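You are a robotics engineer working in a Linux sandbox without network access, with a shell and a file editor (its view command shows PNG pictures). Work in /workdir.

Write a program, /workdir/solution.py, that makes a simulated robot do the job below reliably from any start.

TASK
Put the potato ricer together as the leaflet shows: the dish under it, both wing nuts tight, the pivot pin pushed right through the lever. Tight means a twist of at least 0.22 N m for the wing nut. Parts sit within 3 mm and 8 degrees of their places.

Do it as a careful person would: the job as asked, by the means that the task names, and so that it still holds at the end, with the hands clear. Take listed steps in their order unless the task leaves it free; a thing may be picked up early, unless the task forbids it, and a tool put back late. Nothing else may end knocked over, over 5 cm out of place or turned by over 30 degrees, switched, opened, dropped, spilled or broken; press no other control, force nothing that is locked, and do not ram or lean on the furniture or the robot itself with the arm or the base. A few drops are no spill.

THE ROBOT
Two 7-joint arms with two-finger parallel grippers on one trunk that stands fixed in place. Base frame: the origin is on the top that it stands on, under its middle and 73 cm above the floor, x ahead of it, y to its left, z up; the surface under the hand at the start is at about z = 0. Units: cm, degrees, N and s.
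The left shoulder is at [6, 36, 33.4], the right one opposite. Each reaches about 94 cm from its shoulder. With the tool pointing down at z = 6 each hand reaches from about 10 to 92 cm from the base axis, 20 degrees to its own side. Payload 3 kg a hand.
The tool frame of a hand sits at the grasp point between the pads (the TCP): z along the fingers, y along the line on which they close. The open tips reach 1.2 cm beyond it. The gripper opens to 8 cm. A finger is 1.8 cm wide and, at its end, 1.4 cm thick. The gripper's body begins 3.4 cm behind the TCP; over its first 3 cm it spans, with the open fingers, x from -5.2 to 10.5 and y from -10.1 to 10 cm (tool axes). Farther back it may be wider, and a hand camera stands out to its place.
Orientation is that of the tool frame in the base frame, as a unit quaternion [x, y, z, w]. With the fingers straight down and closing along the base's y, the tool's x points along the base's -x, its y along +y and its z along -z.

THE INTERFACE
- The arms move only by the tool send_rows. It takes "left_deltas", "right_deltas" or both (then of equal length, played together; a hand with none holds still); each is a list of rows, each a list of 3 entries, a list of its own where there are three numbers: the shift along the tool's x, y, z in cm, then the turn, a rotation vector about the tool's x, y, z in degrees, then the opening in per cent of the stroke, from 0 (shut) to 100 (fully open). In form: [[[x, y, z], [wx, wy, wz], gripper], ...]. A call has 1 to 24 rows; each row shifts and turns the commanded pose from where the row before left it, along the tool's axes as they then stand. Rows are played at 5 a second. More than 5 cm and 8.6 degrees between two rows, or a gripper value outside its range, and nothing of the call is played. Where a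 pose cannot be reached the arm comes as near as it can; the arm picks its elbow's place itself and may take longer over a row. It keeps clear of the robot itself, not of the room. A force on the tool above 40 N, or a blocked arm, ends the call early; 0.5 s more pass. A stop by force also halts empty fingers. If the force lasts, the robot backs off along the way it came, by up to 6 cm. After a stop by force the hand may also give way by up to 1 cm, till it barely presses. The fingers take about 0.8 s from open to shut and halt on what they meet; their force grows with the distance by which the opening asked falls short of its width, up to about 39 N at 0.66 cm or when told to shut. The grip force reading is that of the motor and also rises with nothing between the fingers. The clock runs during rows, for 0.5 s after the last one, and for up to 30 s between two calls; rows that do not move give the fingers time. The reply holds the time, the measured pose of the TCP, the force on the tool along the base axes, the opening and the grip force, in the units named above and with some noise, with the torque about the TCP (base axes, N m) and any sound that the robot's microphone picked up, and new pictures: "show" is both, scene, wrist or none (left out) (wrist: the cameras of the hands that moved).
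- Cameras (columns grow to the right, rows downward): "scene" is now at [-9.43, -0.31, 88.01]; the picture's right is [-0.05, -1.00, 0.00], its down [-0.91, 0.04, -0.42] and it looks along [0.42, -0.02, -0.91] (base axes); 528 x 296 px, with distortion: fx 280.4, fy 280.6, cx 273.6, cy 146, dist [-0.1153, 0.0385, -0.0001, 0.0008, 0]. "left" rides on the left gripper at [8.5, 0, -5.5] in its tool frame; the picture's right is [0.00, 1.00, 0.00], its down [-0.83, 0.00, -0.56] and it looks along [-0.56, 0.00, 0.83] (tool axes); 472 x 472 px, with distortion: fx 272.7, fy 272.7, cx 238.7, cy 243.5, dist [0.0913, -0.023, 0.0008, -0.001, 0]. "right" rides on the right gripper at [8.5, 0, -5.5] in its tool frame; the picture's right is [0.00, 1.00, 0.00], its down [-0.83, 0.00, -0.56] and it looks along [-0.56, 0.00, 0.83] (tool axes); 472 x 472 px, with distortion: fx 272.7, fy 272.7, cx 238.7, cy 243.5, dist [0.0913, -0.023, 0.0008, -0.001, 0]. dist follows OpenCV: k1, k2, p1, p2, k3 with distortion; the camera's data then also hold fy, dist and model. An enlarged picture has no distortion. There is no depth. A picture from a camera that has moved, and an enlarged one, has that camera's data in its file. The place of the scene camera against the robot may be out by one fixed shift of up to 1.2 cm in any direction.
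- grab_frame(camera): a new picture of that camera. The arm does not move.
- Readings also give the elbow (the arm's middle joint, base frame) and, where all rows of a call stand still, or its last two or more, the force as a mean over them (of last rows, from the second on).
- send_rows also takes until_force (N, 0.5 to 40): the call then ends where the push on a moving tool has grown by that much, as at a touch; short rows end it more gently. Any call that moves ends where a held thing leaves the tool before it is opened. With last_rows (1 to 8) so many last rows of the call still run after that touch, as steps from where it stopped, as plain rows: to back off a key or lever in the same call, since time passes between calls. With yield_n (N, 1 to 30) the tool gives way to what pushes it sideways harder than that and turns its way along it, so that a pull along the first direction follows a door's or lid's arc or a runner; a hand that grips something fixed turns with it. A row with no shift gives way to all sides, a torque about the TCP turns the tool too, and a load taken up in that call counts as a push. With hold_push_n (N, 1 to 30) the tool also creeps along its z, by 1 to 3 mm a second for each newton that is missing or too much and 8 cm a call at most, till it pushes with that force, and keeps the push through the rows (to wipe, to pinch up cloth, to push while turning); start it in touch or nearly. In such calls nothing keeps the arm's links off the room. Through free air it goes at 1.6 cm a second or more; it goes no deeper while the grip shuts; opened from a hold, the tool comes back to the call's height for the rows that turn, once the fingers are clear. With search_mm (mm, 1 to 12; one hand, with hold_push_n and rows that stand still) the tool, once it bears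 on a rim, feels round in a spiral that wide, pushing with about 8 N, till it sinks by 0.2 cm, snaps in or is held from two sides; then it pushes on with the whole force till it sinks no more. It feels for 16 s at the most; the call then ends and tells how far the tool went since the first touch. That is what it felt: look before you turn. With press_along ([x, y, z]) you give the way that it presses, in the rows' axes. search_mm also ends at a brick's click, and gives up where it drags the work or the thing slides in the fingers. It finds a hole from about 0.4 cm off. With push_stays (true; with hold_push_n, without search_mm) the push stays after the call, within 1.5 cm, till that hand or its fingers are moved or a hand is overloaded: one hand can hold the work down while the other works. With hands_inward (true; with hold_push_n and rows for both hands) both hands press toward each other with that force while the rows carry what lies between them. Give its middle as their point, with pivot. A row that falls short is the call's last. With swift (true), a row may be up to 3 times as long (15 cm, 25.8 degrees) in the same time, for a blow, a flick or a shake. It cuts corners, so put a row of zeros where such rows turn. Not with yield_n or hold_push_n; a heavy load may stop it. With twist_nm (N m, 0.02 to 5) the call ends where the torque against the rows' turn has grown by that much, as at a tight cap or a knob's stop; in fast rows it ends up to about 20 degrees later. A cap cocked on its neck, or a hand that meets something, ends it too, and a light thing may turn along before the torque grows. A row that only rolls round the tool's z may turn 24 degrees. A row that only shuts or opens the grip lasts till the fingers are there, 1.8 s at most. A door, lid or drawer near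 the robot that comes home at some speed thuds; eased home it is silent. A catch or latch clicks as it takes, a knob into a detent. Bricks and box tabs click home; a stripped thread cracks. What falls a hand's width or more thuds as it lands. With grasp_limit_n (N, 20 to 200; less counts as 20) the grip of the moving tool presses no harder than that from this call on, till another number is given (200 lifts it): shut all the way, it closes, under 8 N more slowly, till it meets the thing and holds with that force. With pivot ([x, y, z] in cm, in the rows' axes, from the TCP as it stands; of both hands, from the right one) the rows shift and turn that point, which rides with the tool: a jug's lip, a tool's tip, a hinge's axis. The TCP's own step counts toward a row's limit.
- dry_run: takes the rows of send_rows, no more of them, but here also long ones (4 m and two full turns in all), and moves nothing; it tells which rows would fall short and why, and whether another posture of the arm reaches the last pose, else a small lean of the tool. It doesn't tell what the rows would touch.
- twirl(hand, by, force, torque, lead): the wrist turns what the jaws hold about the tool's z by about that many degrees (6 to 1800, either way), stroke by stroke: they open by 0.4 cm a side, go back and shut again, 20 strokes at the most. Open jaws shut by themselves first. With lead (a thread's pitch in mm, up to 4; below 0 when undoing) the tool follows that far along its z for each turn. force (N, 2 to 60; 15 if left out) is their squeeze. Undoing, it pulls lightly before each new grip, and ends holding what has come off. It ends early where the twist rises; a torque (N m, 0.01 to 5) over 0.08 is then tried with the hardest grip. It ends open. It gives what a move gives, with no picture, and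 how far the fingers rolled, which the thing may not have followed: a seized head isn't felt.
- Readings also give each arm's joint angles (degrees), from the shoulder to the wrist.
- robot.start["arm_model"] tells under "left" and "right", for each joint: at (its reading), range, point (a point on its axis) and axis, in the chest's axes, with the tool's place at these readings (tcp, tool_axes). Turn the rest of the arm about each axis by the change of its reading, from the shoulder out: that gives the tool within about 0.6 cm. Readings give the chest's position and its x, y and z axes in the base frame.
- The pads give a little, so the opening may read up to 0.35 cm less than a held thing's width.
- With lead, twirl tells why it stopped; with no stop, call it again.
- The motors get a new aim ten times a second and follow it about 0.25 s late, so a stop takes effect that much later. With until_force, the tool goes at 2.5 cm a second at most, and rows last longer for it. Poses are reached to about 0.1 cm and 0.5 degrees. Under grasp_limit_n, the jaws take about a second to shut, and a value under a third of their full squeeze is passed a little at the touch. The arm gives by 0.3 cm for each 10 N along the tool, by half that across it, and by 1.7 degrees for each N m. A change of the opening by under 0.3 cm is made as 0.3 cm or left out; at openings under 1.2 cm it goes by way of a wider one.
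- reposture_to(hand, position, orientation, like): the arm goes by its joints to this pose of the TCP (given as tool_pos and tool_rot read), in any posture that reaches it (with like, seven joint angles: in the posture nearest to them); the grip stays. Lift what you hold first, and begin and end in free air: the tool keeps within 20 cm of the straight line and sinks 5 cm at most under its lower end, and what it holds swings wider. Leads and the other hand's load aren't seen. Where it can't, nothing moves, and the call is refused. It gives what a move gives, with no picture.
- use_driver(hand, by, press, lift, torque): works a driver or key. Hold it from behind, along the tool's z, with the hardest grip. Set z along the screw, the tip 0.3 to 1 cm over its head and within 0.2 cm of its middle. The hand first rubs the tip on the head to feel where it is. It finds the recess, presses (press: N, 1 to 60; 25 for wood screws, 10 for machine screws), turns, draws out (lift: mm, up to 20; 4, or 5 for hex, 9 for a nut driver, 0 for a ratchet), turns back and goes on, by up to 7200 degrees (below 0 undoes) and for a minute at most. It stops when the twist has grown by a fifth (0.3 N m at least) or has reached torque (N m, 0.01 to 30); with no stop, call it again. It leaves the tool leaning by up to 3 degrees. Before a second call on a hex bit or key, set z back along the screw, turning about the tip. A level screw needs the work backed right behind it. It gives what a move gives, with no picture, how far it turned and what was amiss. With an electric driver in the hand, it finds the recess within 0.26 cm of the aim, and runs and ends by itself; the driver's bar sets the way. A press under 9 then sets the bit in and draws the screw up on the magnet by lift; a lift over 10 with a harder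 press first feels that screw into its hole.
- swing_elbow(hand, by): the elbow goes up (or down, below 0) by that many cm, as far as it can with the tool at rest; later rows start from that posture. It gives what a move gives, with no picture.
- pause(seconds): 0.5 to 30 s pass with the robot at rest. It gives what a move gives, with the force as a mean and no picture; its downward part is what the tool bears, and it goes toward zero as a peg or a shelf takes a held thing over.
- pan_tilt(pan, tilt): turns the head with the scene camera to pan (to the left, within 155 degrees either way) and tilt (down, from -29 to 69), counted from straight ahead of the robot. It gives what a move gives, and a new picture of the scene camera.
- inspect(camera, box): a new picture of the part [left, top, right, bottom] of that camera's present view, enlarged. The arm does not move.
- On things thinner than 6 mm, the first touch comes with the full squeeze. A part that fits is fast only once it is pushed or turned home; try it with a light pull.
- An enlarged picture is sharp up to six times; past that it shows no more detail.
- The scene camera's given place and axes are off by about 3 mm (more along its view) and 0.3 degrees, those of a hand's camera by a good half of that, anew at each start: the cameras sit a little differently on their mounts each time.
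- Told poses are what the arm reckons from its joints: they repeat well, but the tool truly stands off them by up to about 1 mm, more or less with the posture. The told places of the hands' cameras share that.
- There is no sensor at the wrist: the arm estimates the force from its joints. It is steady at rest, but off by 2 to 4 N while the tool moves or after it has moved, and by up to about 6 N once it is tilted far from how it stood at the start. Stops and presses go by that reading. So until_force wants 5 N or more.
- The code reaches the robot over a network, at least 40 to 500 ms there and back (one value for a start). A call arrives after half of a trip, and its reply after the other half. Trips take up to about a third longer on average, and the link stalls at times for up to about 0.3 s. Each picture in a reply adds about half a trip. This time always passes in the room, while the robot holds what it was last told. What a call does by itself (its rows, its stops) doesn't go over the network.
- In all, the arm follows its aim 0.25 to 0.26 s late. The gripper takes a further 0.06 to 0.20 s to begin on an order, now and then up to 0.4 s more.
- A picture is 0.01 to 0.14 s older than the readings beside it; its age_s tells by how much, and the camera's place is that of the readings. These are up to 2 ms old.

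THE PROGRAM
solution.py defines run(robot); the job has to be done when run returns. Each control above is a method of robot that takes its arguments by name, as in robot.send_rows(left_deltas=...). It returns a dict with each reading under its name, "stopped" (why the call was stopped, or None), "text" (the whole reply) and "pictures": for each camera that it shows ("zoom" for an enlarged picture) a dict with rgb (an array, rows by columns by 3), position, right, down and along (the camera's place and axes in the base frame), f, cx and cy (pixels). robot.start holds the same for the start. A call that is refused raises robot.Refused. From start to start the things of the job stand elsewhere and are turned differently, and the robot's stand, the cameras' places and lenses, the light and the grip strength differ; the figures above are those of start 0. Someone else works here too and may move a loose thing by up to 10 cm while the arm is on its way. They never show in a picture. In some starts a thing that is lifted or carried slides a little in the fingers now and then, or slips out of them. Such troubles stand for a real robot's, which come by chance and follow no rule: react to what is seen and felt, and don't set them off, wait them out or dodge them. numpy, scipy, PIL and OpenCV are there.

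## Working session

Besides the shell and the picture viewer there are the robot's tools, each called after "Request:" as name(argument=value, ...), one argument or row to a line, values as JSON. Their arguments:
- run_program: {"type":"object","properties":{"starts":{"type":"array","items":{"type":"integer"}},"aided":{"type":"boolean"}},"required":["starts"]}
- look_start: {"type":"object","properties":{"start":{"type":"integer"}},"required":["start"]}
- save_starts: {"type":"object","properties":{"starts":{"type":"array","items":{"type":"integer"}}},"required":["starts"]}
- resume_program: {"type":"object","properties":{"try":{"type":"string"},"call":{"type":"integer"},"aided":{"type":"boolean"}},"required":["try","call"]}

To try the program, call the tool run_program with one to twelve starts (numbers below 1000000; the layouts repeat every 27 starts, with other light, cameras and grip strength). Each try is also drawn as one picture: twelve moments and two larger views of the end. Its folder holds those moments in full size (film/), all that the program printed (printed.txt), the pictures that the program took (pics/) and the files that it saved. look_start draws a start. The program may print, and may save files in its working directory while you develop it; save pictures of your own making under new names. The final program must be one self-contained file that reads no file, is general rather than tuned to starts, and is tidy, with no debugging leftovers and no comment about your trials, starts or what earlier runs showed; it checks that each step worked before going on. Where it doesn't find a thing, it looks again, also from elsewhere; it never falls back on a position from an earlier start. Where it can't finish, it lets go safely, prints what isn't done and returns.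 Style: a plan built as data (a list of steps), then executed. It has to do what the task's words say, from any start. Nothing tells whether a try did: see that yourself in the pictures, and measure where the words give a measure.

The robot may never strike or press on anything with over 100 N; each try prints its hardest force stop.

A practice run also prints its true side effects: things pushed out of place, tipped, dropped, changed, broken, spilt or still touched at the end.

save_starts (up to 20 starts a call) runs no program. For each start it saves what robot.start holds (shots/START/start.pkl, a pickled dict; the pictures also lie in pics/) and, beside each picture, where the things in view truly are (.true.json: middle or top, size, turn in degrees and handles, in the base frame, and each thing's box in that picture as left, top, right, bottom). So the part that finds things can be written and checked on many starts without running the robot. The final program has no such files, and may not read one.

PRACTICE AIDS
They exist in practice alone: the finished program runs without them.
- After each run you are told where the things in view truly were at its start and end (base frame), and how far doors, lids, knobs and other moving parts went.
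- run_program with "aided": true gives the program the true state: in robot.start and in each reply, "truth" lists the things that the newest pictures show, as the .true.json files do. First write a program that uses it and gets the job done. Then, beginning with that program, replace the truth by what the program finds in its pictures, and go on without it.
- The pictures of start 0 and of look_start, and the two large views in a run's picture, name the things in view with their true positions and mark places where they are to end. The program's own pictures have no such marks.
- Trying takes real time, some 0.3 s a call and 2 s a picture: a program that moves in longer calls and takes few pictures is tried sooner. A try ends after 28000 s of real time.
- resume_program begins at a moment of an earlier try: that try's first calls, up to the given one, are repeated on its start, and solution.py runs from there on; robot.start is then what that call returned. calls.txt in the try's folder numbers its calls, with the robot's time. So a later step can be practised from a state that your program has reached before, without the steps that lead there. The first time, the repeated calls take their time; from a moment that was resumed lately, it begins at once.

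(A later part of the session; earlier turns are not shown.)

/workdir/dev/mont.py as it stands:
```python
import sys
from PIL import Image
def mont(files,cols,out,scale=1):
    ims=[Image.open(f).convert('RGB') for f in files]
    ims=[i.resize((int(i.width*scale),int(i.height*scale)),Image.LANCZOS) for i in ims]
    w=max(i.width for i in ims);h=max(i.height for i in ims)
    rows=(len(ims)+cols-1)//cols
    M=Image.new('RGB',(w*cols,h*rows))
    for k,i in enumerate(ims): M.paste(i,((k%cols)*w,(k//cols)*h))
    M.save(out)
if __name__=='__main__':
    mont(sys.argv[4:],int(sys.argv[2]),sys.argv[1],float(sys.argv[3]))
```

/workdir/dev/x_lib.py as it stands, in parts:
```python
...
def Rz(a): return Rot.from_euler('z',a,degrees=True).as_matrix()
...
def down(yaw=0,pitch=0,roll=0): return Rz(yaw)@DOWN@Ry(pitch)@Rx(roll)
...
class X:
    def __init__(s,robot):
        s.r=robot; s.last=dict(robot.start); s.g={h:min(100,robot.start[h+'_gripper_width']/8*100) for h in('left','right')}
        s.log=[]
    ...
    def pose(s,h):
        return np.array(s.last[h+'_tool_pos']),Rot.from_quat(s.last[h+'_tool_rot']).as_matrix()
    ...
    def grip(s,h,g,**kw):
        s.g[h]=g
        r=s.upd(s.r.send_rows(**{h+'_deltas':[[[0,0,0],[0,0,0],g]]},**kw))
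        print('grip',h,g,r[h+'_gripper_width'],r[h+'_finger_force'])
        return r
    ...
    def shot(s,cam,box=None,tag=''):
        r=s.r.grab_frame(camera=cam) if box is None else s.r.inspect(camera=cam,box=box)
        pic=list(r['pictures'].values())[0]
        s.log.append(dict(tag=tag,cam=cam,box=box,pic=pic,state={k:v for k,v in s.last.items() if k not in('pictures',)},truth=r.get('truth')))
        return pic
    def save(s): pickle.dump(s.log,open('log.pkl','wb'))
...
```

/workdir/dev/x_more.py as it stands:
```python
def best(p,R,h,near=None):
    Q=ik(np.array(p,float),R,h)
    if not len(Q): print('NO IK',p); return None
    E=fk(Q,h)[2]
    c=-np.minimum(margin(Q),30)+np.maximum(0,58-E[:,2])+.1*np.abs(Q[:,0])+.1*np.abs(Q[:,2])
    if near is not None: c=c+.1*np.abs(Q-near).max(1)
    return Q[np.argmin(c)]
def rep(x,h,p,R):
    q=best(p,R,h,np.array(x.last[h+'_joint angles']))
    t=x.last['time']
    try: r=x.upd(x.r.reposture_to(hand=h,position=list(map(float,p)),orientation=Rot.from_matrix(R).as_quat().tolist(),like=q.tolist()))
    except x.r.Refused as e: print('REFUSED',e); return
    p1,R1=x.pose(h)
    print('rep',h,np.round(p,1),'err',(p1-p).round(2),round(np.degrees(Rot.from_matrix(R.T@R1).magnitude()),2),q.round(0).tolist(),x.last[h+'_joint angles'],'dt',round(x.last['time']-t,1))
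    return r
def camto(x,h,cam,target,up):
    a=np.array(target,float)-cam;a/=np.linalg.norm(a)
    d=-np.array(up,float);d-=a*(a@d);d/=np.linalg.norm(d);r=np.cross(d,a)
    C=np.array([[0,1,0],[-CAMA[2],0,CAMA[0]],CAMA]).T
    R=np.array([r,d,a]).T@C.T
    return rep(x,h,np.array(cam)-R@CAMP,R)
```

View /workdir/tmp/m1.png

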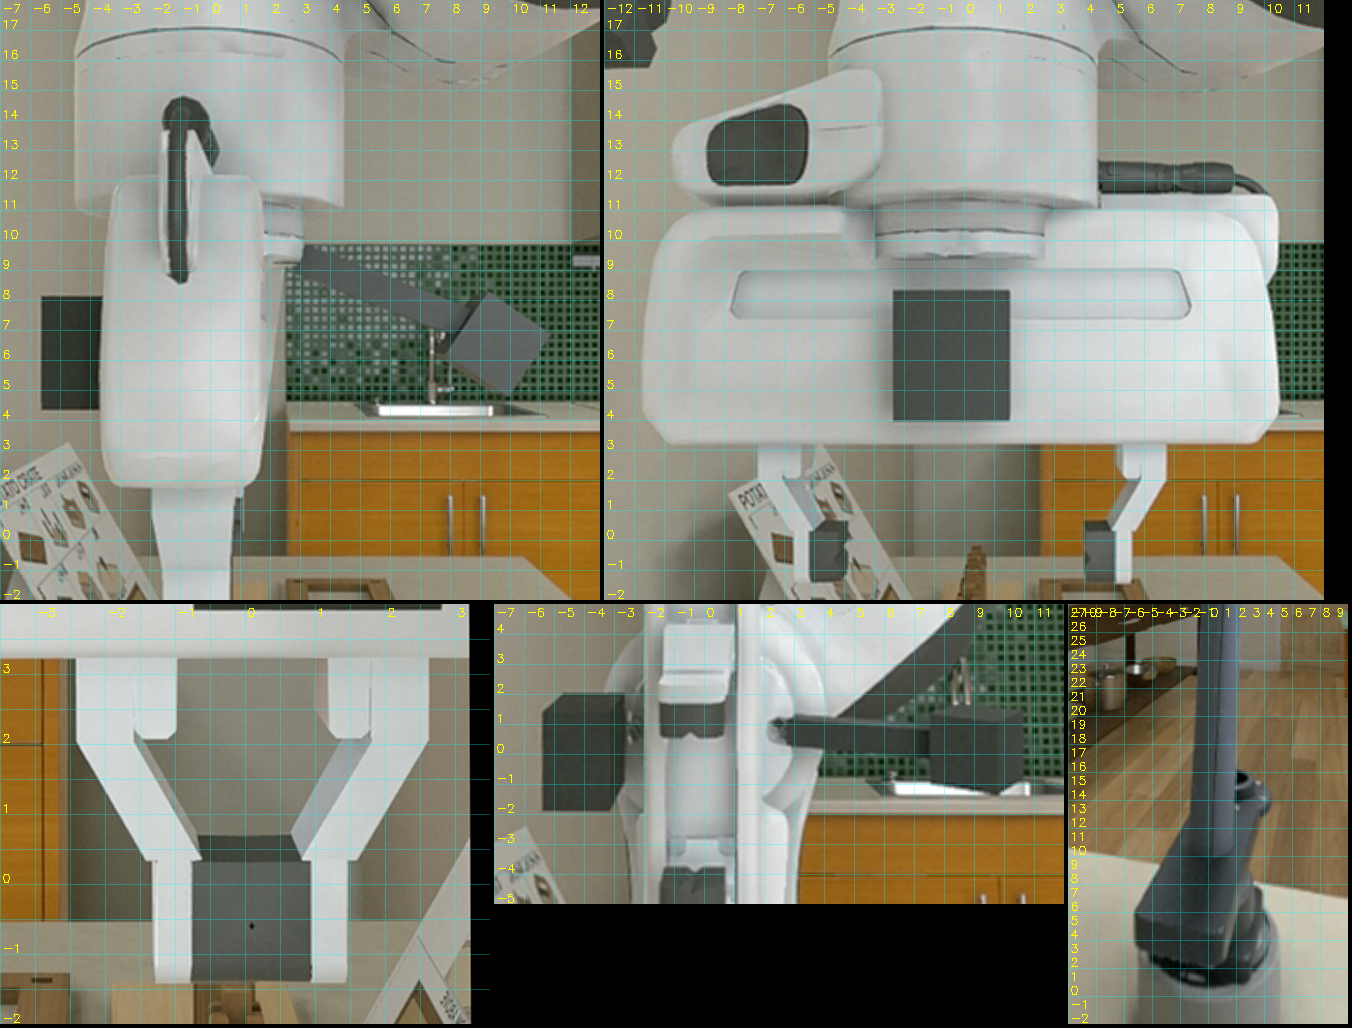

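```bash
cd /workdir; cat > dev/x_asm.py <<'E'
class Y(X):
    def __init__(s,robot):
        super().__init__(robot); s.cmd={h:s.pose(h) for h in('left','right')}; s.known={}; s.note(robot.start)
    def note(s,r):
        by={}
        for t in r.get('truth') or []: by.setdefault(t['name'],[]).append(t)
        s.known.update(by)
    def upd(s,r):
        super().upd(r); s.note(r)
        for l in r['text'].split('\n'):
            if not l.startswith(('left_','right_','chest','head pan','time','right joints','left joints')): print('  |',l)
        return r
    def T(s,n,i=0):
        t=[v for k,v in s.known.items() if n in k][0][i]; return np.array(t['centre']),t['yaw']
    def show(s,*names):
        s.upd(s.r.grab_frame(camera='scene'))
        for n in names:
            for k,v in s.known.items():
                if n in k:
                    for t in v: print('   T',k,t['centre'],t['yaw'],t['tilt'],t['foot_top_z'])
    def go(s,h,p,R=None,g=None,step=4.5,turn=8,extra=0,**kw):
        p0,R0=s.cmd[h]; p=np.array(p,float)
        if R is None: R=R0
        if g is not None: s.g[h]=g
        rows=s.rows(p0,R0,p,R,s.g[h],step,turn)+[[[0,0,0],[0,0,0],s.g[h]]]*extra
        s.cmd[h]=(p,R)
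        for i in range(0,len(rows),24):
            r=s.upd(s.r.send_rows(**{h+'_deltas':rows[i:i+24]},**kw))
            if r['stopped']: s.cmd[h]=s.pose(h); break
        p1,R1=s.pose(h)
        if kw.get('hold_push_n') or np.linalg.norm(p1-p)>.5: s.cmd[h]=s.pose(h)
        print('go',h,p.round(2),'err',(p1-p).round(2),round(np.degrees(Rot.from_matrix(R.T@R1).magnitude()),2),'F',s.last[h+'_wrist_force'],s.last[h+'_moment'],'w',s.last[h+'_gripper_width'],'t',s.last['time'])
        return r
    def rep(s,h,p,R):
        r=rep(s,h,np.array(p,float),R); s.cmd[h]=(np.array(p,float),R) if r else s.pose(h); return r
    def up(s,h,z,**kw):
        p=s.cmd[h][0].copy(); p[2]=z; return s.go(h,p,**kw)
    def pick(s,h,p,R,w,safe=27,**kw):
        s.rep(h,[p[0],p[1],safe],R); s.go(h,np.array(p)+[0,0,3],g=w/8*100); s.go(h,p,step=1.5,until_force=10); s.grip(h,0,**kw); s.up(h,p[2]+2,step=1); s.up(h,safe)
def ax(yaw):
    a=np.radians(yaw); return np.array([np.cos(a),np.sin(a),0]),np.array([-np.sin(a),np.cos(a),0])
Z=np.array([0,0,1.])
def tool(z,y):
    z=np.array(z,float);z/=np.linalg.norm(z);y=np.array(y,float);y=y-z*(y@z);y/=np.linalg.norm(y);return np.array([np.cross(y,z),y,z]).T
E
cat > dev/e4.py <<'E'
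def run(robot):
    x=Y(robot); h='left'
    st,sy=x.T('stand'); st[2]=0; u,v=ax(sy)
    x.rep('right',[25,-75,45],down(-60))
    # dish
    c,_=x.T('dish'); c[2]=0
    t=np.radians(14); R=tool(-Z*np.cos(t)-v*np.sin(t),v)
    g=v*4.7+Z*3.8
    x.pick(h,c+g,R,2.5)
    x.shot(h,None,'dish'); x.show('dish')
    x.rep(h,st+g+Z*22,R); x.go(h,st+g+Z*2.5); x.shot(h,None,'dish'); x.go(h,st+g+Z*0,step=.2,until_force=6)
    x.grip(h,30); x.up(h,27); x.show('dish','stand')
    # spacer, upright hand
    c,_=x.T('spacer',0); c[2]=0
    R=tool(-Z,v)
    x.pick(h,c+Z*5.4,R,4.5)
    x.rep(h,st-7*u+Z*26,R); x.shot(h,None,'sp'); x.go(h,st-7*u+Z*15.6,step=.5,until_force=8); x.shot(h,None,'sp')
    x.grip(h,50); x.up(h,27); x.show('spacer','stand')
    # spacer, tilted hand
    c=[t for t in x.known['spacer tube'] if t['foot_top_z'][0]<.3][0]['centre']; c=np.array(c); c[2]=0
    d=(u+v)/np.sqrt(2); R=tool(d-Z,np.cross(Z,d))
    if R[2,0]<0: R=R@Rz(180)
    g=Z*4.6-R[:,2]*.3
    x.pick(h,c+g,R,4.5)
    x.rep(h,st+7*u+g+Z*21,R); x.shot(h,None,'sp'); x.go(h,st+7*u+g+Z*4,step=.7,until_force=8); x.shot(h,None,'sp')
    x.grip(h,55); x.up(h,27); x.show('spacer','stand')
    # cradle
    c,cy=x.T('cradle'); c[2]=0; cu,cv=ax(cy)
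    x.pick(h,c+4.1*cv+Z*1.35,tool(-Z,cv),3.5)
    x.show('cradle')
    x.rep(h,st+4.1*v+Z*22,tool(-Z,v)); x.shot(h,None,'cr'); x.go(h,st+4.1*v+Z*7,step=.7,until_force=10); x.shot(h,None,'cr')
    x.show('cradle','stand')
    x.save()
E
cat dev/kin0.py dev/x_lib.py dev/x_more.py dev/x_asm.py dev/e4.py > solution.py
```

```text
(no output)
```

Request:
run_program(
  starts=[7],
  aided=true,
)

```text
start 7: the program crashed; ended at 44 s after 29 calls; force stops 0; side effects: none; picture: runs/008_start7/film.png
truly, at the start (base frame, cm): ricer stand middle [23.7, -15.9, 9.2], turned -93.0 degrees; mash dish middle [17.0, 2.1, 2.2], turned -79.0 degrees; spacer tube middle [22.1, 11.1, 2.8], turned -106.0 degrees; spacer tube middle [30.3, 13.9, 2.8], turned -76.0 degrees; ricer cradle middle [41.2, 8.2, 0.5], turned -83.0 degrees; ricing sieve middle [38.6, -9.0, 1.0], turned -99.0 degrees; ricer barrel middle [40.4, -22.7, 3.0], turned -99.0 degrees; ricer plunger middle [42.1, -32.5, 5.5], turned -102.0 degrees; ricer bridge middle [24.9, -36.2, 2.4], turned -87.0 degrees; ricer lever middle [34.3, -55.9, 0.9], turned -58.0 degrees; pivot pin middle [39.1, -43.2, 1.0], turned -121.0 degrees; wing nut middle [34.8, 23.7, 1.0], turned -79.0 degrees; wing nut middle [49.2, -44.1, 1.0], turned -97.0 degrees; ricer leaflet middle [59.6, -6.9, 13.3], turned -89.0 degrees; green lid knob middle [23.5, -67.5, 1.7], turned -180.0 degrees
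truly, at the end (base frame, cm): ricer stand middle [23.7, -15.9, 9.2], turned -93.0 degrees; mash dish middle [23.9, -16.0, 3.7], turned -78.0 degrees; spacer tube middle [24.2, -8.9, 4.3], turned -106.0 degrees; ricer cradle middle [41.2, 8.2, 0.5], turned -83.0 degrees; ricing sieve middle [38.6, -9.0, 1.0], turned -99.0 degrees; ricer barrel middle [40.4, -22.7, 3.0], turned -99.0 degrees; ricer plunger middle [42.1, -32.5, 5.5], turned -102.0 degrees; ricer bridge middle [24.9, -36.2, 2.4], turned -87.0 degrees; ricer lever middle [34.3, -55.9, 0.9], turned -58.0 degrees; pivot pin middle [39.1, -43.2, 1.0], turned -121.0 degrees; wing nut middle [49.2, -44.1, 1.0], turned -97.0 degrees; ricer leaflet middle [59.6, -6.9, 13.3], turned -89.0 degrees; long vented board middle [25.5, -80.5, 3.2], turned -90.0 degrees; long vented board middle [21.5, -80.5, 3.2], turned -90.0 degrees; long vented board middle [29.5, -80.5, 3.2], turned -90.0 degrees; green name board middle [17.5, -80.5, 3.2], turned -90.0 degrees
0, -34.0] [45.0, 12.2, 19.3, 114.1, 9.1, 61.6, -33.7] dt 2.6
go left [ 28.39 -16.15   6.3 ] err [-0.   -0.02  0.05] 0.11 F [-0.4, -2.6, -1.6] [0.14, -0.17, -0.05] w 0.46 t 17.0
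STOP stopped in row 7 (left hand): the force on the tool changed by as much as was asked; the commanded pose now lies on the row's line, as far along as the tool got
  | stopped in row 7 (left hand): the force on the tool changed by as much as was asked; the commanded pose now lies on the row's line, as far along as the tool got
go left [ 28.39 -16.15   3.8 ] err [-0.03 -0.01  1.61] 0.22 F [-1.5, -1.2, 0.2] [0.14, -0.19, -0.08] w 0.46 t 19.3
grip left 30 2.35 0.0
go left [ 28.36 -16.16  27.  ] err [-0.02  0.03  0.04] 0.39 F [-2.2, -0.4, -0.6] [0.03, -0.19, -0.07] w 2.35 t 22.0
  | taken
   T mash dish [23.9, -16.0, 3.7] -78.0 0 [1.5, 5.8]
   T ricer stand [23.7, -15.9, 9.2] -93.0 0 [0.0, 18.4]
rep left [22.1 11.1 27. ] err [-0.01  0.04  0.02] 0.14 [22.0, -52.0, 36.0, 165.0, 31.0, 64.0, -61.0] [24.4, -50.7, 34.3, 165.5, 29.4, 63.1, -59.6] dt 2.8
go left [22.1 11.1  8.4] err [0.   0.03 0.01] 0.18 F [0.9, -2.5, 0.7] [0.33, 0.01, 0.25] w 4.46 t 26.6
go left [22.1 11.1  5.4] err [ 0.   -0.02  0.04] 0.18 F [-0.5, -1.6, 0.2] [0.14, -0.12, 0.22] w 4.46 t 29.7
grip left 0 2.31 37.1
go left [22.1 11.1  7.4] err [-0.03 -0.02  0.01] 0.08 F [-0.1, -1.9, -1.5] [0.21, -0.06, -0.13] w 2.31 t 32.0
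go left [22.1 11.1 27. ] err [-0.05  0.02  0.02] 0.08 F [-1.6, -0.9, 0.1] [0.12, -0.32, -0.05] w 2.31 t 33.6
rep left [24.1 -8.9 26. ] err [ 0.01 -0.03 -0.01] 0.18 [1.0, -14.0, 66.0, 136.0, 16.0, 51.0, -37.0] [0.8, -13.3, 66.3, 135.9, 16.0, 50.7, -36.9] dt 2.2
go left [24.07 -8.91 15.6 ] err [ 0.02 -0.01 -0.12] 0.18 F [-0.1, -1.1, 0.4] [0.0, -0.25, 0.2] w 2.31 t 40.9
grip left 50 4.0 0.1
go left [24.07 -8.91 27.  ] err [-0.05 -0.02 -0.07] 0.24 F [0.2, -2.1, -0.5] [0.14, -0.22, -0.05] w 4.0 t 43.5
  | taken
   T spacer tube [24.2, -8.9, 4.3] -106.0 0 [1.5, 7.0]
   T ricer stand [23.7, -15.9, 9.2] -93.0 0 [0.0, 18.4]
Traceback (most recent call last):
  File "solution.py", line 173, in run
    c=[t for t in x.known['spacer tube'] if t['foot_top_z'][0]<.3][0]['centre']; c=np.array(c); c[2]=0
      ~~~~~~~~~~~~~~~~~~~~~~~~~~~~~~~~~~~~~~~~~~~~~~~~~~~~~~~~~~~~^^^
IndexError: list index out of range
```

```bash
cd /workdir; P=$(ls -d runs/* | tail -1); cat $P/printed.txt | cut -c1-200; tail -1 $P/calls.txt
```

```text
rep right [ 25. -75.  45.] err [-0.05  0.01  0.03] 0.28 [-20.0, -29.0, -36.0, 124.0, -17.0, 81.0, 11.0] [-19.4, -29.6, -36.0, 124.5, -17.0, 80.5, 11.3] dt 1.7
rep left [21.7  1.9 27. ] err [-0.01 -0.01 -0.06] 0.26 [1.0, -38.0, 56.0, 147.0, 42.0, 74.0, -64.0] [2.8, -35.8, 54.2, 147.0, 40.6, 72.9, -62.4] dt 3.2
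go left [21.69  1.85  6.8 ] err [ 0.04 -0.06  0.  ] 0.34 F [-1.3, 0.0, -1.2] [-0.14, -0.18, 0.08] w 2.53 t 6.8
go left [21.69  1.85  3.8 ] err [ 0.03 -0.   -0.02] 0.25 F [-0.8, -1.9, 1.7] [0.03, -0.25, 0.16] w 2.53 t 8.6
grip left 0 0.46 36.4
go left [21.69  1.85  5.8 ] err [ 0.02 -0.03  0.  ] 0.35 F [-0.5, -1.0, -2.4] [-0.04, -0.29, -0.18] w 0.46 t 10.8
go left [21.69  1.85 27.  ] err [-0.05  0.1  -0.09] 0.25 F [-2.3, -1.2, -1.8] [0.04, -0.48, -0.16] w 0.46 t 12.8
  | taken
   T mash dish [17.1, 2.1, 25.2] -78.0 2 [22.9, 27.6]
rep left [ 28.4 -16.1  25.8] err [-0.01 -0.   -0.05] 0.25 [46.0, 12.0, 18.0, 114.0, 10.0, 62.0, -34.0] [45.0, 12.2, 19.3, 114.1, 9.1, 61.6, -33.7] dt 2.6
go left [ 28.39 -16.15   6.3 ] err [-0.   -0.02  0.05] 0.11 F [-0.4, -2.6, -1.6] [0.14, -0.17, -0.05] w 0.46 t 17.0
STOP stopped in row 7 (left hand): the force on the tool changed by as much as was asked; the commanded pose now lies on the row's line, as far along as the tool got
  | stopped in row 7 (left hand): the force on the tool changed by as much as was asked; the commanded pose now lies on the row's line, as far along as the tool got
go left [ 28.39 -16.15   3.8 ] err [-0.03 -0.01  1.61] 0.22 F [-1.5, -1.2, 0.2] [0.14, -0.19, -0.08] w 0.46 t 19.3
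grip left 30 2.35 0.0
go left [ 28.36 -16.16  27.  ] err [-0.02  0.03  0.04] 0.39 F [-2.2, -0.4, -0.6] [0.03, -0.19, -0.07] w 2.35 t 22.0
  | taken
   T mash dish [23.9, -16.0, 3.7] -78.0 0 [1.5, 5.8]
   T ricer stand [23.7, -15.9, 9.2] -93.0 0 [0.0, 18.4]
rep left [22.1 11.1 27. ] err [-0.01  0.04  0.02] 0.14 [22.0, -52.0, 36.0, 165.0, 31.0, 64.0, -61.0] [24.4, -50.7, 34.3, 165.5, 29.4, 63.1, -59.6] dt 2.8
go left [22.1 11.1  8.4] err [0.   0.03 0.01] 0.18 F [0.9, -2.5, 0.7] [0.33, 0.01, 0.25] w 4.46 t 26.6
go left [22.1 11.1  5.4] err [ 0.   -0.02  0.04] 0.18 F [-0.5, -1.6, 0.2] [0.14, -0.12, 0.22] w 4.46 t 29.7
grip left 0 2.31 37.1
go left [22.1 11.1  7.4] err [-0.03 -0.02  0.01] 0.08 F [-0.1, -1.9, -1.5] [0.21, -0.06, -0.13] w 2.31 t 32.0
go left [22.1 11.1 27. ] err [-0.05  0.02  0.02] 0.08 F [-1.6, -0.9, 0.1] [0.12, -0.32, -0.05] w 2.31 t 33.6
rep left [24.1 -8.9 26. ] err [ 0.01 -0.03 -0.01] 0.18 [1.0, -14.0, 66.0, 136.0, 16.0, 51.0, -37.0] [0.8, -13.3, 66.3, 135.9, 16.0, 50.7, -36.9] dt 2.2
go left [24.07 -8.91 15.6 ] err [ 0.02 -0.01 -0.12] 0.18 F [-0.1, -1.1, 0.4] [0.0, -0.25, 0.2] w 2.31 t 40.9
grip left 50 4.0 0.1
go left [24.07 -8.91 27.  ] err [-0.05 -0.02 -0.07] 0.24 F [0.2, -2.1, -0.5] [0.14, -0.22, -0.05] w 4.0 t 43.5
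  | taken
   T spacer tube [24.2, -8.9, 4.3] -106.0 0 [1.5, 7.0]
   T ricer stand [23.7, -15.9, 9.2] -93.0 0 [0.0, 18.4]
Traceback (most recent call last):
  File "solution.py", line 173, in run
    c=[t for t in x.known['spacer tube'] if t['foot_top_z'][0]<.3][0]['centre']; c=np.array(c); c[2]=0
      ~~~~~~~~~~~~~~~~~~~~~~~~~~~~~~~~~~~~~~~~~~~~~~~~~~~~~~~~~~~~^^^
IndexError: list index out of range
29 43.6 s grab_frame
```

```bash
cd /workdir; cat > dev/e4.py <<'E'
def run(robot):
    x=Y(robot); h='left'
    print(robot.start.keys())
    st,sy=x.T('stand'); st[2]=0; u,v=ax(sy)
    c=np.array([30.3,13.9,0])
    d=(u+v)/np.sqrt(2); R=tool(d-Z,np.cross(Z,d))
    if R[2,0]<0: R=R@Rz(180)
    g=Z*4.6-R[:,2]*.3
    x.pick(h,c+g,R,4.5)
    x.rep(h,st+7*u+g+Z*21,R); x.shot(h,None,'sp'); x.go(h,st+7*u+g+Z*4,step=.7,until_force=8); x.shot(h,None,'sp')
    x.grip(h,55); x.up(h,27); x.show('spacer','stand')
    c,cy=np.array([41.2,8.2,0]),-83; cu,cv=ax(cy)
    x.pick(h,c+4.1*cv+Z*1.35,tool(-Z,cv),3.5)
    x.show('cradle')
    x.rep(h,st+4.1*v+Z*22,tool(-Z,v)); x.shot(h,None,'cr'); x.go(h,st+4.1*v+Z*7,step=.7,until_force=10); x.shot(h,None,'cr')
    x.show('cradle','stand')
    x.save()
E
cat dev/kin0.py dev/x_lib.py dev/x_more.py dev/x_asm.py dev/e4.py > solution.py
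```

```text
(no output)
```

Request:
resume_program(
  try="008_start7",
  call=29,
  aided=true,
)

```text
start 7: the program ran to its end; ended at 86 s after 26 calls; force stops 0; side effects: ricer cradle is still touched; picture: runs/009_start7/film.png
truly, at the start (base frame, cm): ricer stand middle [23.7, -15.9, 9.2], turned -93.0 degrees; mash dish middle [17.0, 2.1, 2.2], turned -79.0 degrees; spacer tube middle [22.1, 11.1, 2.8], turned -106.0 degrees; spacer tube middle [30.3, 13.9, 2.8], turned -76.0 degrees; ricer cradle middle [41.2, 8.2, 0.5], turned -83.0 degrees; ricing sieve middle [38.6, -9.0, 1.0], turned -99.0 degrees; ricer barrel middle [40.4, -22.7, 3.0], turned -99.0 degrees; ricer plunger middle [42.1, -32.5, 5.5], turned -102.0 degrees; ricer bridge middle [24.9, -36.2, 2.4], turned -87.0 degrees; ricer lever middle [34.3, -55.9, 0.9], turned -58.0 degrees; pivot pin middle [39.1, -43.2, 1.0], turned -121.0 degrees; wing nut middle [34.8, 23.7, 1.0], turned -79.0 degrees; wing nut middle [49.2, -44.1, 1.0], turned -97.0 degrees; ricer leaflet middle [59.6, -6.9, 13.3], turned -89.0 degrees; green lid knob middle [23.5, -67.5, 1.7], turned -180.0 degrees
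truly, at the end (base frame, cm): ricer stand middle [22.7, -16.8, 9.2], turned -86.0 degrees; mash dish middle [22.9, -16.8, 3.7], turned -71.0 degrees; spacer tube middle [22.3, -9.9, 4.3], turned -99.0 degrees; spacer tube middle [30.3, 13.9, 2.8], turned -76.0 degrees; ricer cradle middle [23.9, -16.1, 17.5], turned -91.0 degrees; ricing sieve middle [38.6, -9.0, 1.0], turned -99.0 degrees; ricer barrel middle [40.4, -22.7, 3.0], turned -99.0 degrees; ricer plunger middle [42.1, -32.5, 5.5], turned -102.0 degrees; ricer bridge middle [24.9, -36.2, 2.4], turned -87.0 degrees; ricer lever middle [34.3, -55.9, 0.9], turned -58.0 degrees; pivot pin middle [39.1, -43.2, 1.0], turned -121.0 degrees; wing nut middle [34.8, 23.7, 1.0], turned -79.0 degrees; wing nut middle [49.2, -44.1, 1.0], turned -97.0 degrees; ricer leaflet middle [61.3, -7.3, 13.3], turned -92.0 degrees; long vented board middle [25.5, -80.5, 3.2], turned -90.0 degrees; long vented board middle [21.5, -80.5, 3.2], turned -90.0 degrees
1: joint 5 at its end (1 is at the shoulder); short by 0.8 cm and 0.0 degrees)
go left [30.3  14.11  6.81] err [-0.04 -0.01  0.73] 0.56 F [-1.7, 0.9, 2.8] [0.07, -0.18, 0.15] w 0.0 t 53.0
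go left [30.26 14.1  27.  ] err [-0.01 -0.06 -0.1 ] 0.27 F [-0.2, 0.3, 3.1] [-0.03, -0.1, 0.05] w 0.0 t 54.8
REFUSED it found no way there; nothing moved
STOP stopped in row 13 (left hand): the force on the tool changed by as much as was asked; the commanded pose now lies on the row's line, as far along as the tool got
  | stopped in row 13 (left hand): the force on the tool changed by as much as was asked; the commanded pose now lies on the row's line, as far along as the tool got
go left [ 23.19 -22.73   8.81] err [ 2.91 15.19  7.74] 0.15 F [-1.1, 1.0, 2.2] [-0.17, -0.12, 0.18] w 0.0 t 67.0
grip left 55 4.32 0.0
go left [26.1  -7.54 27.  ] err [ 0.02 -0.1   0.06] 0.28 F [-0.1, -0.9, 2.8] [0.12, -0.14, 0.04] w 4.41 t 69.6
  | taken
   T spacer tube [22.3, -9.9, 4.3] -99.0 0 [1.5, 7.0]
   T spacer tube [30.3, 13.9, 2.8] -76.0 0 [0.0, 5.5]
   T ricer stand [22.7, -16.8, 9.2] -86.0 0 [0.0, 18.4]
rep left [45.3  8.7 27. ] err [ 0.05  0.   -0.03] 0.48 [6.0, -8.0, 28.0, 137.0, 5.0, 51.0, -52.0] [3.8, -8.5, 30.6, 136.9, 5.9, 50.3, -52.9] dt 4.2
go left [45.27  8.7   4.35] err [-0.03  0.04 -0.08] 0.16 F [0.6, -1.4, 1.8] [0.1, -0.04, 0.11] w 3.51 t 75.6
go left [45.27  8.7   1.35] err [-0.02  0.01  0.05] 0.57 F [-1.2, -1.6, 2.2] [0.1, -0.42, 0.15] w 3.51 t 77.4
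grip left 0 1.45 37.5
go left [45.27  8.7   3.35] err [-0.01 -0.02 -0.06] 0.12 F [0.9, -2.5, -0.1] [0.2, -0.2, -0.07] w 1.44 t 79.5
go left [45.27  8.7  27.  ] err [-0.08 -0.01 -0.05] 0.16 F [0.0, -3.3, -2.4] [0.31, -0.11, -0.17] w 1.44 t 81.3
  | taken
   T ricer cradle [41.2, 8.2, 26.1] -83.0 0 [25.5, 26.6]
rep left [ 27.8 -16.1  22. ] err [-0.05 -0.05 -0.02] 0.26 [35.0, 13.0, 34.0, 122.0, -10.0, 47.0, -19.0] [33.4, 13.0, 34.8, 122.3, -10.1, 47.2, -18.6] dt 2.0
STOP stopped in row 7 (left hand): the force on the tool changed by as much as was asked; the commanded pose now lies on the row's line, as far along as the tool got
  | stopped in row 7 (left hand): the force on the tool changed by as much as was asked; the commanded pose now lies on the row's line, as far along as the tool got
go left [ 27.79 -16.11   7.  ] err [ 0.17 -0.03 11.5 ] 0.51 F [4.3, -1.4, 2.6] [0.39, 0.01, -0.28] w 1.38 t 86.0
  | taken
   T ricer cradle [23.9, -16.1, 17.5] -91.0 11 [15.5, 19.6]
   T ricer stand [22.7, -16.8, 9.2] -86.0 0 [0.0, 18.4]
```

```bash
cd /workdir; sed -i "s/except x.r.Refused as e: print('REFUSED',e); return/except x.r.Refused as e: print('REFUSED',e); raise/" dev/x_more.py
cat > dev/e4.py <<'E'
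def run(robot):
    x=Y(robot); h='left'
    st,sy=x.T('stand'); st[2]=0; u,v=ax(sy)
    c=np.array([30.3,13.9,0]); R=tool(-Z,v)
    x.pick(h,c+Z*5.4,R,4.5)
    x.rep(h,st+7*u+Z*26,R); x.go(h,st+7*u+Z*15.6,step=.7,until_force=8)
    x.grip(h,50); x.up(h,27)
    c,cy=np.array([41.2,8.2,0]),-83; cu,cv=ax(cy)
    x.pick(h,c+4.1*cv+Z*1.35,tool(-Z,cv),3.5)
    x.rep(h,st+4.1*v+Z*22,tool(-Z,v)); x.shot(h,None,'cr'); x.go(h,st+4.1*v+Z*7,step=.7,until_force=10); x.shot(h,None,'cr')
    x.show('cradle','stand')
    x.grip(h,40); x.up(h,27); x.show('cradle','stand')
    st,sy=x.T('stand'); st[2]=0; u,v=ax(sy)
    c=np.array([38.6,-9,0])
    x.pick(h,c+3.85*v+Z*2.2,tool(-Z,v),2.5)
    x.rep(h,st+3.85*v+Z*24,tool(-Z,v)); x.go(h,st+3.85*v+Z*11.5); x.shot(h,None,'sieve'); x.go(h,st+3.85*v+Z*8.5,step=.3,until_force=7)
    x.grip(h,25); x.up(h,27); x.show('sieve','stand')
    c=np.array([40.4,-22.7,0]); R=tool(-Z,Rz(35)@v)
    x.pick(h,c+Z*5.6,R,8)
    x.rep(h,st+Z*27,R); x.go(h,st+Z*16.5); x.shot(h,None,'barrel'); x.go(h,st+Z*12,step=.3,until_force=7)
    x.grip(h,100); x.up(h,27); x.show('barrel','stand')
    c=np.array([42.1,-32.5,0]); R=tool(-Z,v)
    x.pick(h,c+Z*10.3,R,3.5,safe=24)
    x.go(h,st+Z*25.5+v*9,R); x.go(h,st+Z*25.5,R); x.shot(h,None,'plunger'); x.go(h,st+Z*16.5,step=.4,until_force=7)
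    x.grip(h,40); x.up(h,27); x.show('plunger','stand')
    x.save()
E
cat dev/kin0.py dev/x_lib.py dev/x_more.py dev/x_asm.py dev/e4.py > solution.py
```

```text
(no output)
```

Request:
resume_program(
  try="008_start7",
  call=29,
  aided=true,
)

```text
start 7: the program crashed; ended at 54 s after 7 calls; force stops 0; side effects: ricer spacer is still touched; picture: runs/010_start7/film.png
truly, at the start (base frame, cm): ricer stand middle [23.7, -15.9, 9.2], turned -93.0 degrees; mash dish middle [17.0, 2.1, 2.2], turned -79.0 degrees; spacer tube middle [22.1, 11.1, 2.8], turned -106.0 degrees; spacer tube middle [30.3, 13.9, 2.8], turned -76.0 degrees; ricer cradle middle [41.2, 8.2, 0.5], turned -83.0 degrees; ricing sieve middle [38.6, -9.0, 1.0], turned -99.0 degrees; ricer barrel middle [40.4, -22.7, 3.0], turned -99.0 degrees; ricer plunger middle [42.1, -32.5, 5.5], turned -102.0 degrees; ricer bridge middle [24.9, -36.2, 2.4], turned -87.0 degrees; ricer lever middle [34.3, -55.9, 0.9], turned -58.0 degrees; pivot pin middle [39.1, -43.2, 1.0], turned -121.0 degrees; wing nut middle [34.8, 23.7, 1.0], turned -79.0 degrees; wing nut middle [49.2, -44.1, 1.0], turned -97.0 degrees; ricer leaflet middle [59.6, -6.9, 13.3], turned -89.0 degrees; green lid knob middle [23.5, -67.5, 1.7], turned -180.0 degrees
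truly, at the end (base frame, cm): ricer stand middle [23.7, -15.9, 9.2], turned -93.0 degrees; mash dish middle [23.9, -16.0, 3.7], turned -78.0 degrees; spacer tube middle [24.2, -8.9, 4.3], turned -106.0 degrees; ricer cradle middle [41.2, 8.2, 0.5], turned -83.0 degrees; ricing sieve middle [38.6, -9.0, 1.0], turned -99.0 degrees; ricer barrel middle [40.4, -22.7, 3.0], turned -99.0 degrees; ricer plunger middle [42.1, -32.5, 5.5], turned -102.0 degrees; ricer bridge middle [24.9, -36.2, 2.4], turned -87.0 degrees; ricer lever middle [34.3, -55.9, 0.9], turned -58.0 degrees; pivot pin middle [39.1, -43.2, 1.0], turned -121.0 degrees; wing nut middle [49.2, -44.1, 1.0], turned -97.0 degrees; ricer leaflet middle [59.6, -6.9, 13.3], turned -89.0 degrees; long vented board middle [25.5, -80.5, 3.2], turned -90.0 degrees; long vented board middle [21.5, -80.5, 3.2], turned -90.0 degrees; long vented board middle [29.5, -80.5, 3.2], turned -90.0 degrees; green name board middle [17.5, -80.5, 3.2], turned -90.0 degrees
rep left [30.3 13.9 27. ] err [-0.04  0.05  0.04] 0.18 [3.0, -45.0, 41.0, 160.0, 32.0, 61.0, -76.0] [2.3, -45.5, 40.7, 160.5, 32.2, 61.4, -76.4] dt 1.8
go left [30.3 13.9  8.4] err [-0.02  0.    0.05] 0.14 F [-0.5, -0.9, 0.1] [0.04, -0.06, 0.1] w 4.51 t 47.3
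go left [30.3 13.9  5.4] err [0.01 0.   0.03] 0.18 F [-0.5, -2.4, 1.2] [0.22, -0.22, 0.17] w 4.51 t 49.2
grip left 0 2.33 36.4
go left [30.3 13.9  7.4] err [-0.02  0.03 -0.02] 0.18 F [-0.7, 0.0, 0.1] [0.05, -0.24, -0.13] w 2.33 t 51.7
go left [30.3 13.9 27. ] err [-0.11  0.01  0.01] 0.16 F [0.1, -1.1, -0.8] [0.05, -0.21, 0.09] w 2.33 t 54.1
REFUSED it found no way there; nothing moved
Traceback (most recent call last):
  File "solution.py", line 159, in run
    x.rep(h,st+7*u+Z*26,R); x.go(h,st+7*u+Z*15.6,step=.7,until_force=8)
    ~~~~~^^^^^^^^^^^^^^^^^
  File "solution.py", line 144, in rep
    r=rep(s,h,np.array(p,float),R); s.cmd[h]=(np.array(p,float),R) if r else s.pose(h); return r
  File "solution.py", line 99, in rep
    try: r=x.upd(x.r.reposture_to(hand=h,position=list(map(float,p)),orientation=Rot.from_matrix(R).as_quat().tolist(),like=q.tolist()))
                 ~~~~~~~~~~~~~~~~^^^^^^^^^^^^^^^^^^^^^^^^^^^^^^^^^^^^^^^^^^^^^^^^^^^^^^^^^^^^^^^^^^^^^^^^^^^^^^^^^^^^^^^^^^^^^^^^^^^^^^
Refused: it found no way there; nothing moved
```

```bash
cd /workdir; P=$(ls -d runs/* | tail -1); grep -v '^STOP\|taken' $P/printed.txt | cut -c1-130; tail -1 $P/calls.txt;python3 dev/mont.py tmp/m1.png 5 0.75 $(ls $P/pics/*left.png|tail -5)
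```

```text
rep left [30.3 13.9 27. ] err [-0.04  0.05  0.04] 0.18 [3.0, -45.0, 41.0, 160.0, 32.0, 61.0, -76.0] [2.3, -45.5, 40.7, 160.5, 32.2
go left [30.3 13.9  8.4] err [-0.02  0.    0.05] 0.14 F [-0.5, -0.9, 0.1] [0.04, -0.06, 0.1] w 4.51 t 47.3
go left [30.3 13.9  5.4] err [0.01 0.   0.03] 0.18 F [-0.5, -2.4, 1.2] [0.22, -0.22, 0.17] w 4.51 t 49.2
grip left 0 2.33 36.4
go left [30.3 13.9  7.4] err [-0.02  0.03 -0.02] 0.18 F [-0.7, 0.0, 0.1] [0.05, -0.24, -0.13] w 2.33 t 51.7
go left [30.3 13.9 27. ] err [-0.11  0.01  0.01] 0.16 F [0.1, -1.1, -0.8] [0.05, -0.21, 0.09] w 2.33 t 54.1
REFUSED it found no way there; nothing moved
Traceback (most recent call last):
  File "solution.py", line 159, in run
    x.rep(h,st+7*u+Z*26,R); x.go(h,st+7*u+Z*15.6,step=.7,until_force=8)
    ~~~~~^^^^^^^^^^^^^^^^^
  File "solution.py", line 144, in rep
    r=rep(s,h,np.array(p,float),R); s.cmd[h]=(np.array(p,float),R) if r else s.pose(h); return r
  File "solution.py", line 99, in rep
    try: r=x.upd(x.r.reposture_to(hand=h,position=list(map(float,p)),orientation=Rot.from_matrix(R).as_quat().tolist(),like=q.toli
                 ~~~~~~~~~~~~~~~~^^^^^^^^^^^^^^^^^^^^^^^^^^^^^^^^^^^^^^^^^^^^^^^^^^^^^^^^^^^^^^^^^^^^^^^^^^^^^^^^^^^^^^^^^^^^^^^^^
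Refused: it found no way there; nothing moved
35 54.1 s send_rowsls: cannot access 'runs/010_start7/pics/*left.png': No such file or directory
Traceback (most recent call last):
  File "/workdir/dev/mont.py", line 12, in <module>
    mont(sys.argv[4:],int(sys.argv[2]),sys.argv[1],float(sys.argv[3]))
    ~~~~^^^^^^^^^^^^^^^^^^^^^^^^^^^^^^^^^^^^^^^^^^^^^^^^^^^^^^^^^^^^^^
  File "/workdir/dev/mont.py", line 6, in mont
    w=max(i.width for i in ims);h=max(i.height for i in ims)
ValueError: max() iterable argument is empty
```

View /workdir/tmp/m1.png

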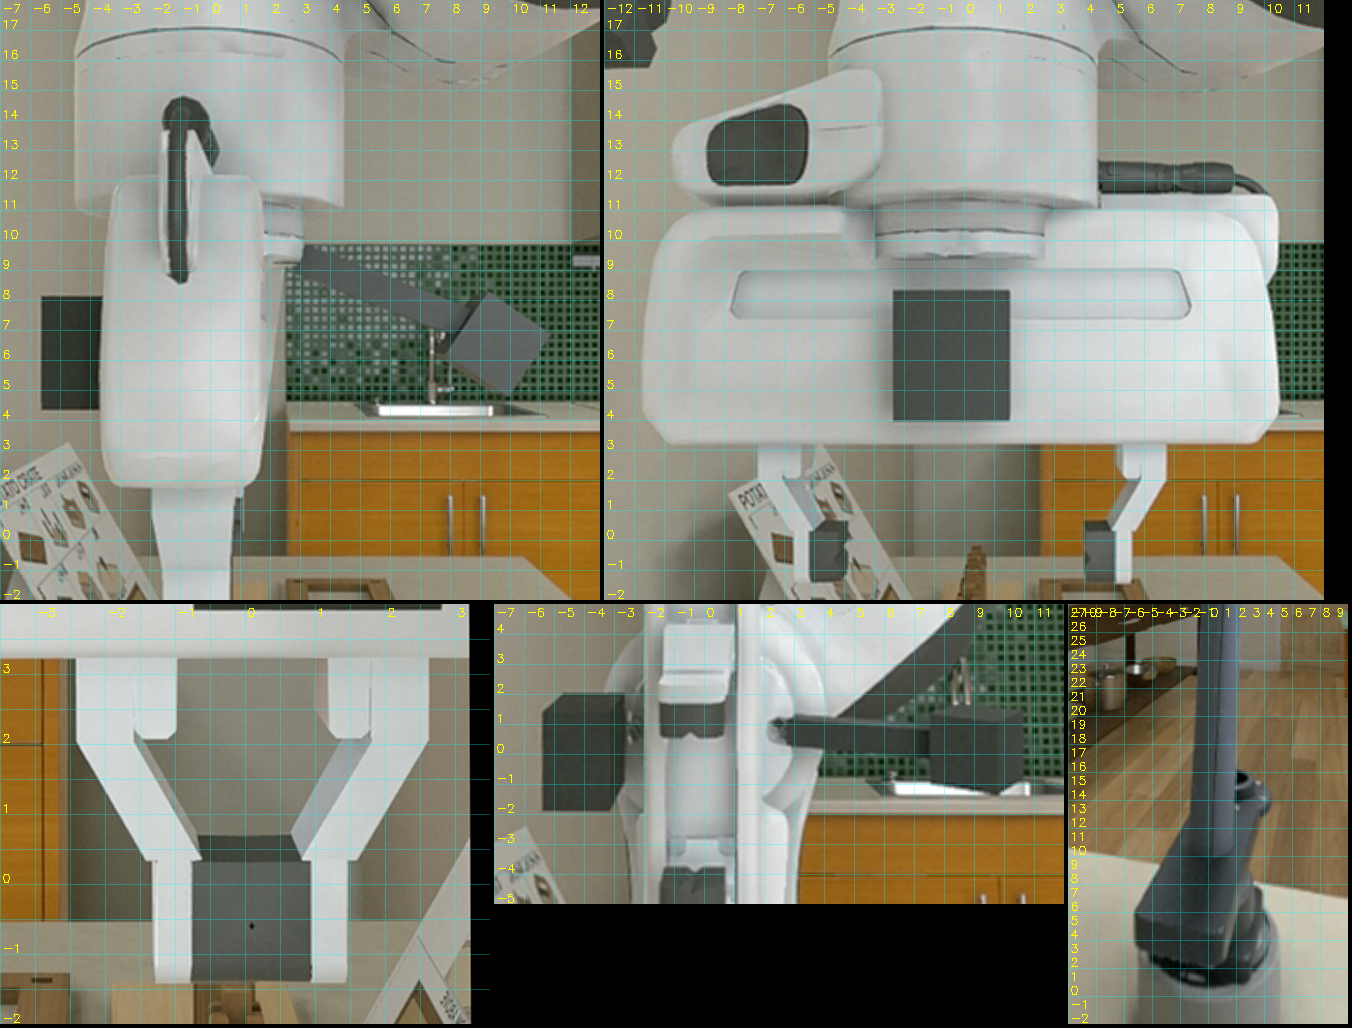

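```bash
cd /workdir; python3 - <<'E'
s=open('dev/e4.py').read()
s=s.replace("""    x.pick(h,c+Z*5.4,R,4.5)
    x.rep(h,st+7*u+Z*26,R);""","""    x.rep('right',[-5,-80,45],down(-100))
    x.go(h,st+7*u+Z*26,R);""")
s=s.replace("x.rep(h,st+","x.go(h,st+")
open('dev/e4.py','w').write(s)
E
cat dev/kin0.py dev/x_lib.py dev/x_more.py dev/x_asm.py dev/e4.py > solution.py; sed -i "s/s.g={h:min(100,robot.start\[h+'_gripper_width'\]\/8\*100) for/s.g={h:(0 if robot.start[h+'_finger_force']>10 else min(100,robot.start[h+'_gripper_width']\/8*100)) for/" dev/x_lib.py solution.py
```

```text
(no output)
```

Request:
resume_program(
  try="010_start7",
  call=35,
  aided=true,
)

```text
start 7: the program ran to its end; ended at 142 s after 58 calls; force stops 0; side effects: none; picture: runs/011_start7/film.png
truly, at the start (base frame, cm): ricer stand middle [23.7, -15.9, 9.2], turned -93.0 degrees; mash dish middle [17.0, 2.1, 2.2], turned -79.0 degrees; spacer tube middle [22.1, 11.1, 2.8], turned -106.0 degrees; spacer tube middle [30.3, 13.9, 2.8], turned -76.0 degrees; ricer cradle middle [41.2, 8.2, 0.5], turned -83.0 degrees; ricing sieve middle [38.6, -9.0, 1.0], turned -99.0 degrees; ricer barrel middle [40.4, -22.7, 3.0], turned -99.0 degrees; ricer plunger middle [42.1, -32.5, 5.5], turned -102.0 degrees; ricer bridge middle [24.9, -36.2, 2.4], turned -87.0 degrees; ricer lever middle [34.3, -55.9, 0.9], turned -58.0 degrees; pivot pin middle [39.1, -43.2, 1.0], turned -121.0 degrees; wing nut middle [34.8, 23.7, 1.0], turned -79.0 degrees; wing nut middle [49.2, -44.1, 1.0], turned -97.0 degrees; ricer leaflet middle [59.6, -6.9, 13.3], turned -89.0 degrees; green lid knob middle [23.5, -67.5, 1.7], turned -180.0 degrees
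truly, at the end (base frame, cm): ricer stand middle [23.7, -15.9, 9.2], turned -93.0 degrees; mash dish middle [23.9, -16.0, 3.7], turned -78.0 degrees; spacer tube middle [24.1, -8.9, 4.3], turned -106.0 degrees; ricer cradle middle [23.7, -15.9, 6.9], turned -93.0 degrees; ricing sieve middle [23.7, -16.1, 7.8], turned -99.0 degrees; ricer barrel middle [23.7, -16.4, 10.0], turned -100.0 degrees; ricer plunger middle [23.7, -16.7, 12.5], turned -103.0 degrees; ricer bridge middle [24.9, -36.2, 2.4], turned -87.0 degrees; ricer lever middle [34.3, -55.9, 0.9], turned -58.0 degrees; pivot pin middle [39.1, -43.2, 1.0], turned -121.0 degrees; wing nut middle [34.8, 23.7, 1.0], turned -79.0 degrees; wing nut middle [49.2, -44.1, 1.0], turned -97.0 degrees; ricer leaflet middle [61.3, -7.3, 13.3], turned -92.0 degrees
, 0.05] w 7.21 t 116.2
go left [ 23.7 -15.9  27. ] err [ 0.    0.06 -0.01] 0.15 F [-1.0, -2.5, -0.1] [0.13, -0.25, 0.14] w 7.21 t 118.0
go left [ 23.7 -15.9  16.5] err [-0.02  0.01 -0.08] 0.11 F [-1.2, -0.6, 0.3] [0.16, -0.31, 0.2] w 7.21 t 119.2
STOP stopped in row 14 (left hand): the force on the tool changed by as much as was asked; the commanded pose now lies on the row's line, as far along as the tool got
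  | stopped in row 14 (left hand): the force on the tool changed by as much as was asked; the commanded pose now lies on the row's line, as far along as the tool got
go left [ 23.7 -15.9  12. ] err [ 0.11 -0.04  1.05] 0.15 F [0.0, -4.6, 0.8] [0.05, -0.23, 0.19] w 7.21 t 122.8
grip left 100 8.0 0.1
go left [ 23.81 -15.94  27.  ] err [-0.13  0.01  0.09] 0.16 F [0.5, -1.3, 0.4] [0.17, -0.14, -0.01] w 8.0 t 125.3
  | taken
   T ricer barrel [23.7, -16.1, 10.1] -100.0 6 [6.7, 13.5]
   T ricer stand [23.7, -15.9, 9.2] -93.0 0 [0.0, 18.4]
rep left [ 42.1 -32.5  24. ] err [ 0.03 -0.05 -0.04] 0.14 [63.0, 50.0, -1.0, 56.0, 1.0, 74.0, -31.0] [61.7, 49.9, 0.8, 56.4, -0.5, 73.7, -30.5] dt 2.9
go left [ 42.1 -32.5  13.3] err [ 0.05 -0.03  0.08] 0.18 F [0.8, -2.8, 0.0] [0.18, 0.06, 0.03] w 3.54 t 129.4
go left [ 42.1 -32.5  10.3] err [0.03 0.04 0.02] 0.18 F [0.3, -2.1, 1.5] [0.2, -0.12, 0.13] w 3.54 t 131.2
grip left 0 1.14 37.2
go left [ 42.1 -32.5  12.3] err [-0.01  0.02 -0.05] 0.18 F [-0.3, 0.0, -0.3] [-0.01, -0.22, -0.1] w 1.14 t 133.5
go left [ 42.1 -32.5  24. ] err [ 0.01  0.08 -0.08] 0.18 F [-2.3, 0.1, -0.2] [0.08, -0.39, 0.12] w 1.14 t 134.7
go left [ 32.69 -16.37  25.5 ] err [ 0.03 -0.02 -0.06] 0.18 F [-1.3, -2.0, -0.1] [0.17, -0.28, 0.07] w 1.14 t 136.5
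go left [ 23.7 -15.9  25.5] err [ 0.    0.02 -0.01] 0.08 F [0.7, -1.0, -0.2] [0.06, -0.12, 0.02] w 1.14 t 137.7
STOP stopped in row 7 (left hand): the force on the tool changed by as much as was asked; the commanded pose now lies on the row's line, as far along as the tool got
  | stopped in row 7 (left hand): the force on the tool changed by as much as was asked; the commanded pose now lies on the row's line, as far along as the tool got
go left [ 23.7 -15.9  16.5] err [ 0.05 -0.09  7.18] 0.18 F [0.0, -3.1, -0.2] [0.22, -0.18, 0.22] w 1.14 t 140.0
grip left 40 3.24 0.1
go left [ 23.75 -15.99  27.  ] err [-0.04  0.09  0.02] 0.0 F [-0.3, -2.6, 0.0] [0.37, -0.17, 0.04] w 3.24 t 141.9
  | taken
   T ricer plunger [23.7, -16.7, 12.5] -103.0 6 [6.6, 18.3]
   T ricer stand [23.7, -15.9, 9.2] -93.0 0 [0.0, 18.4]
```

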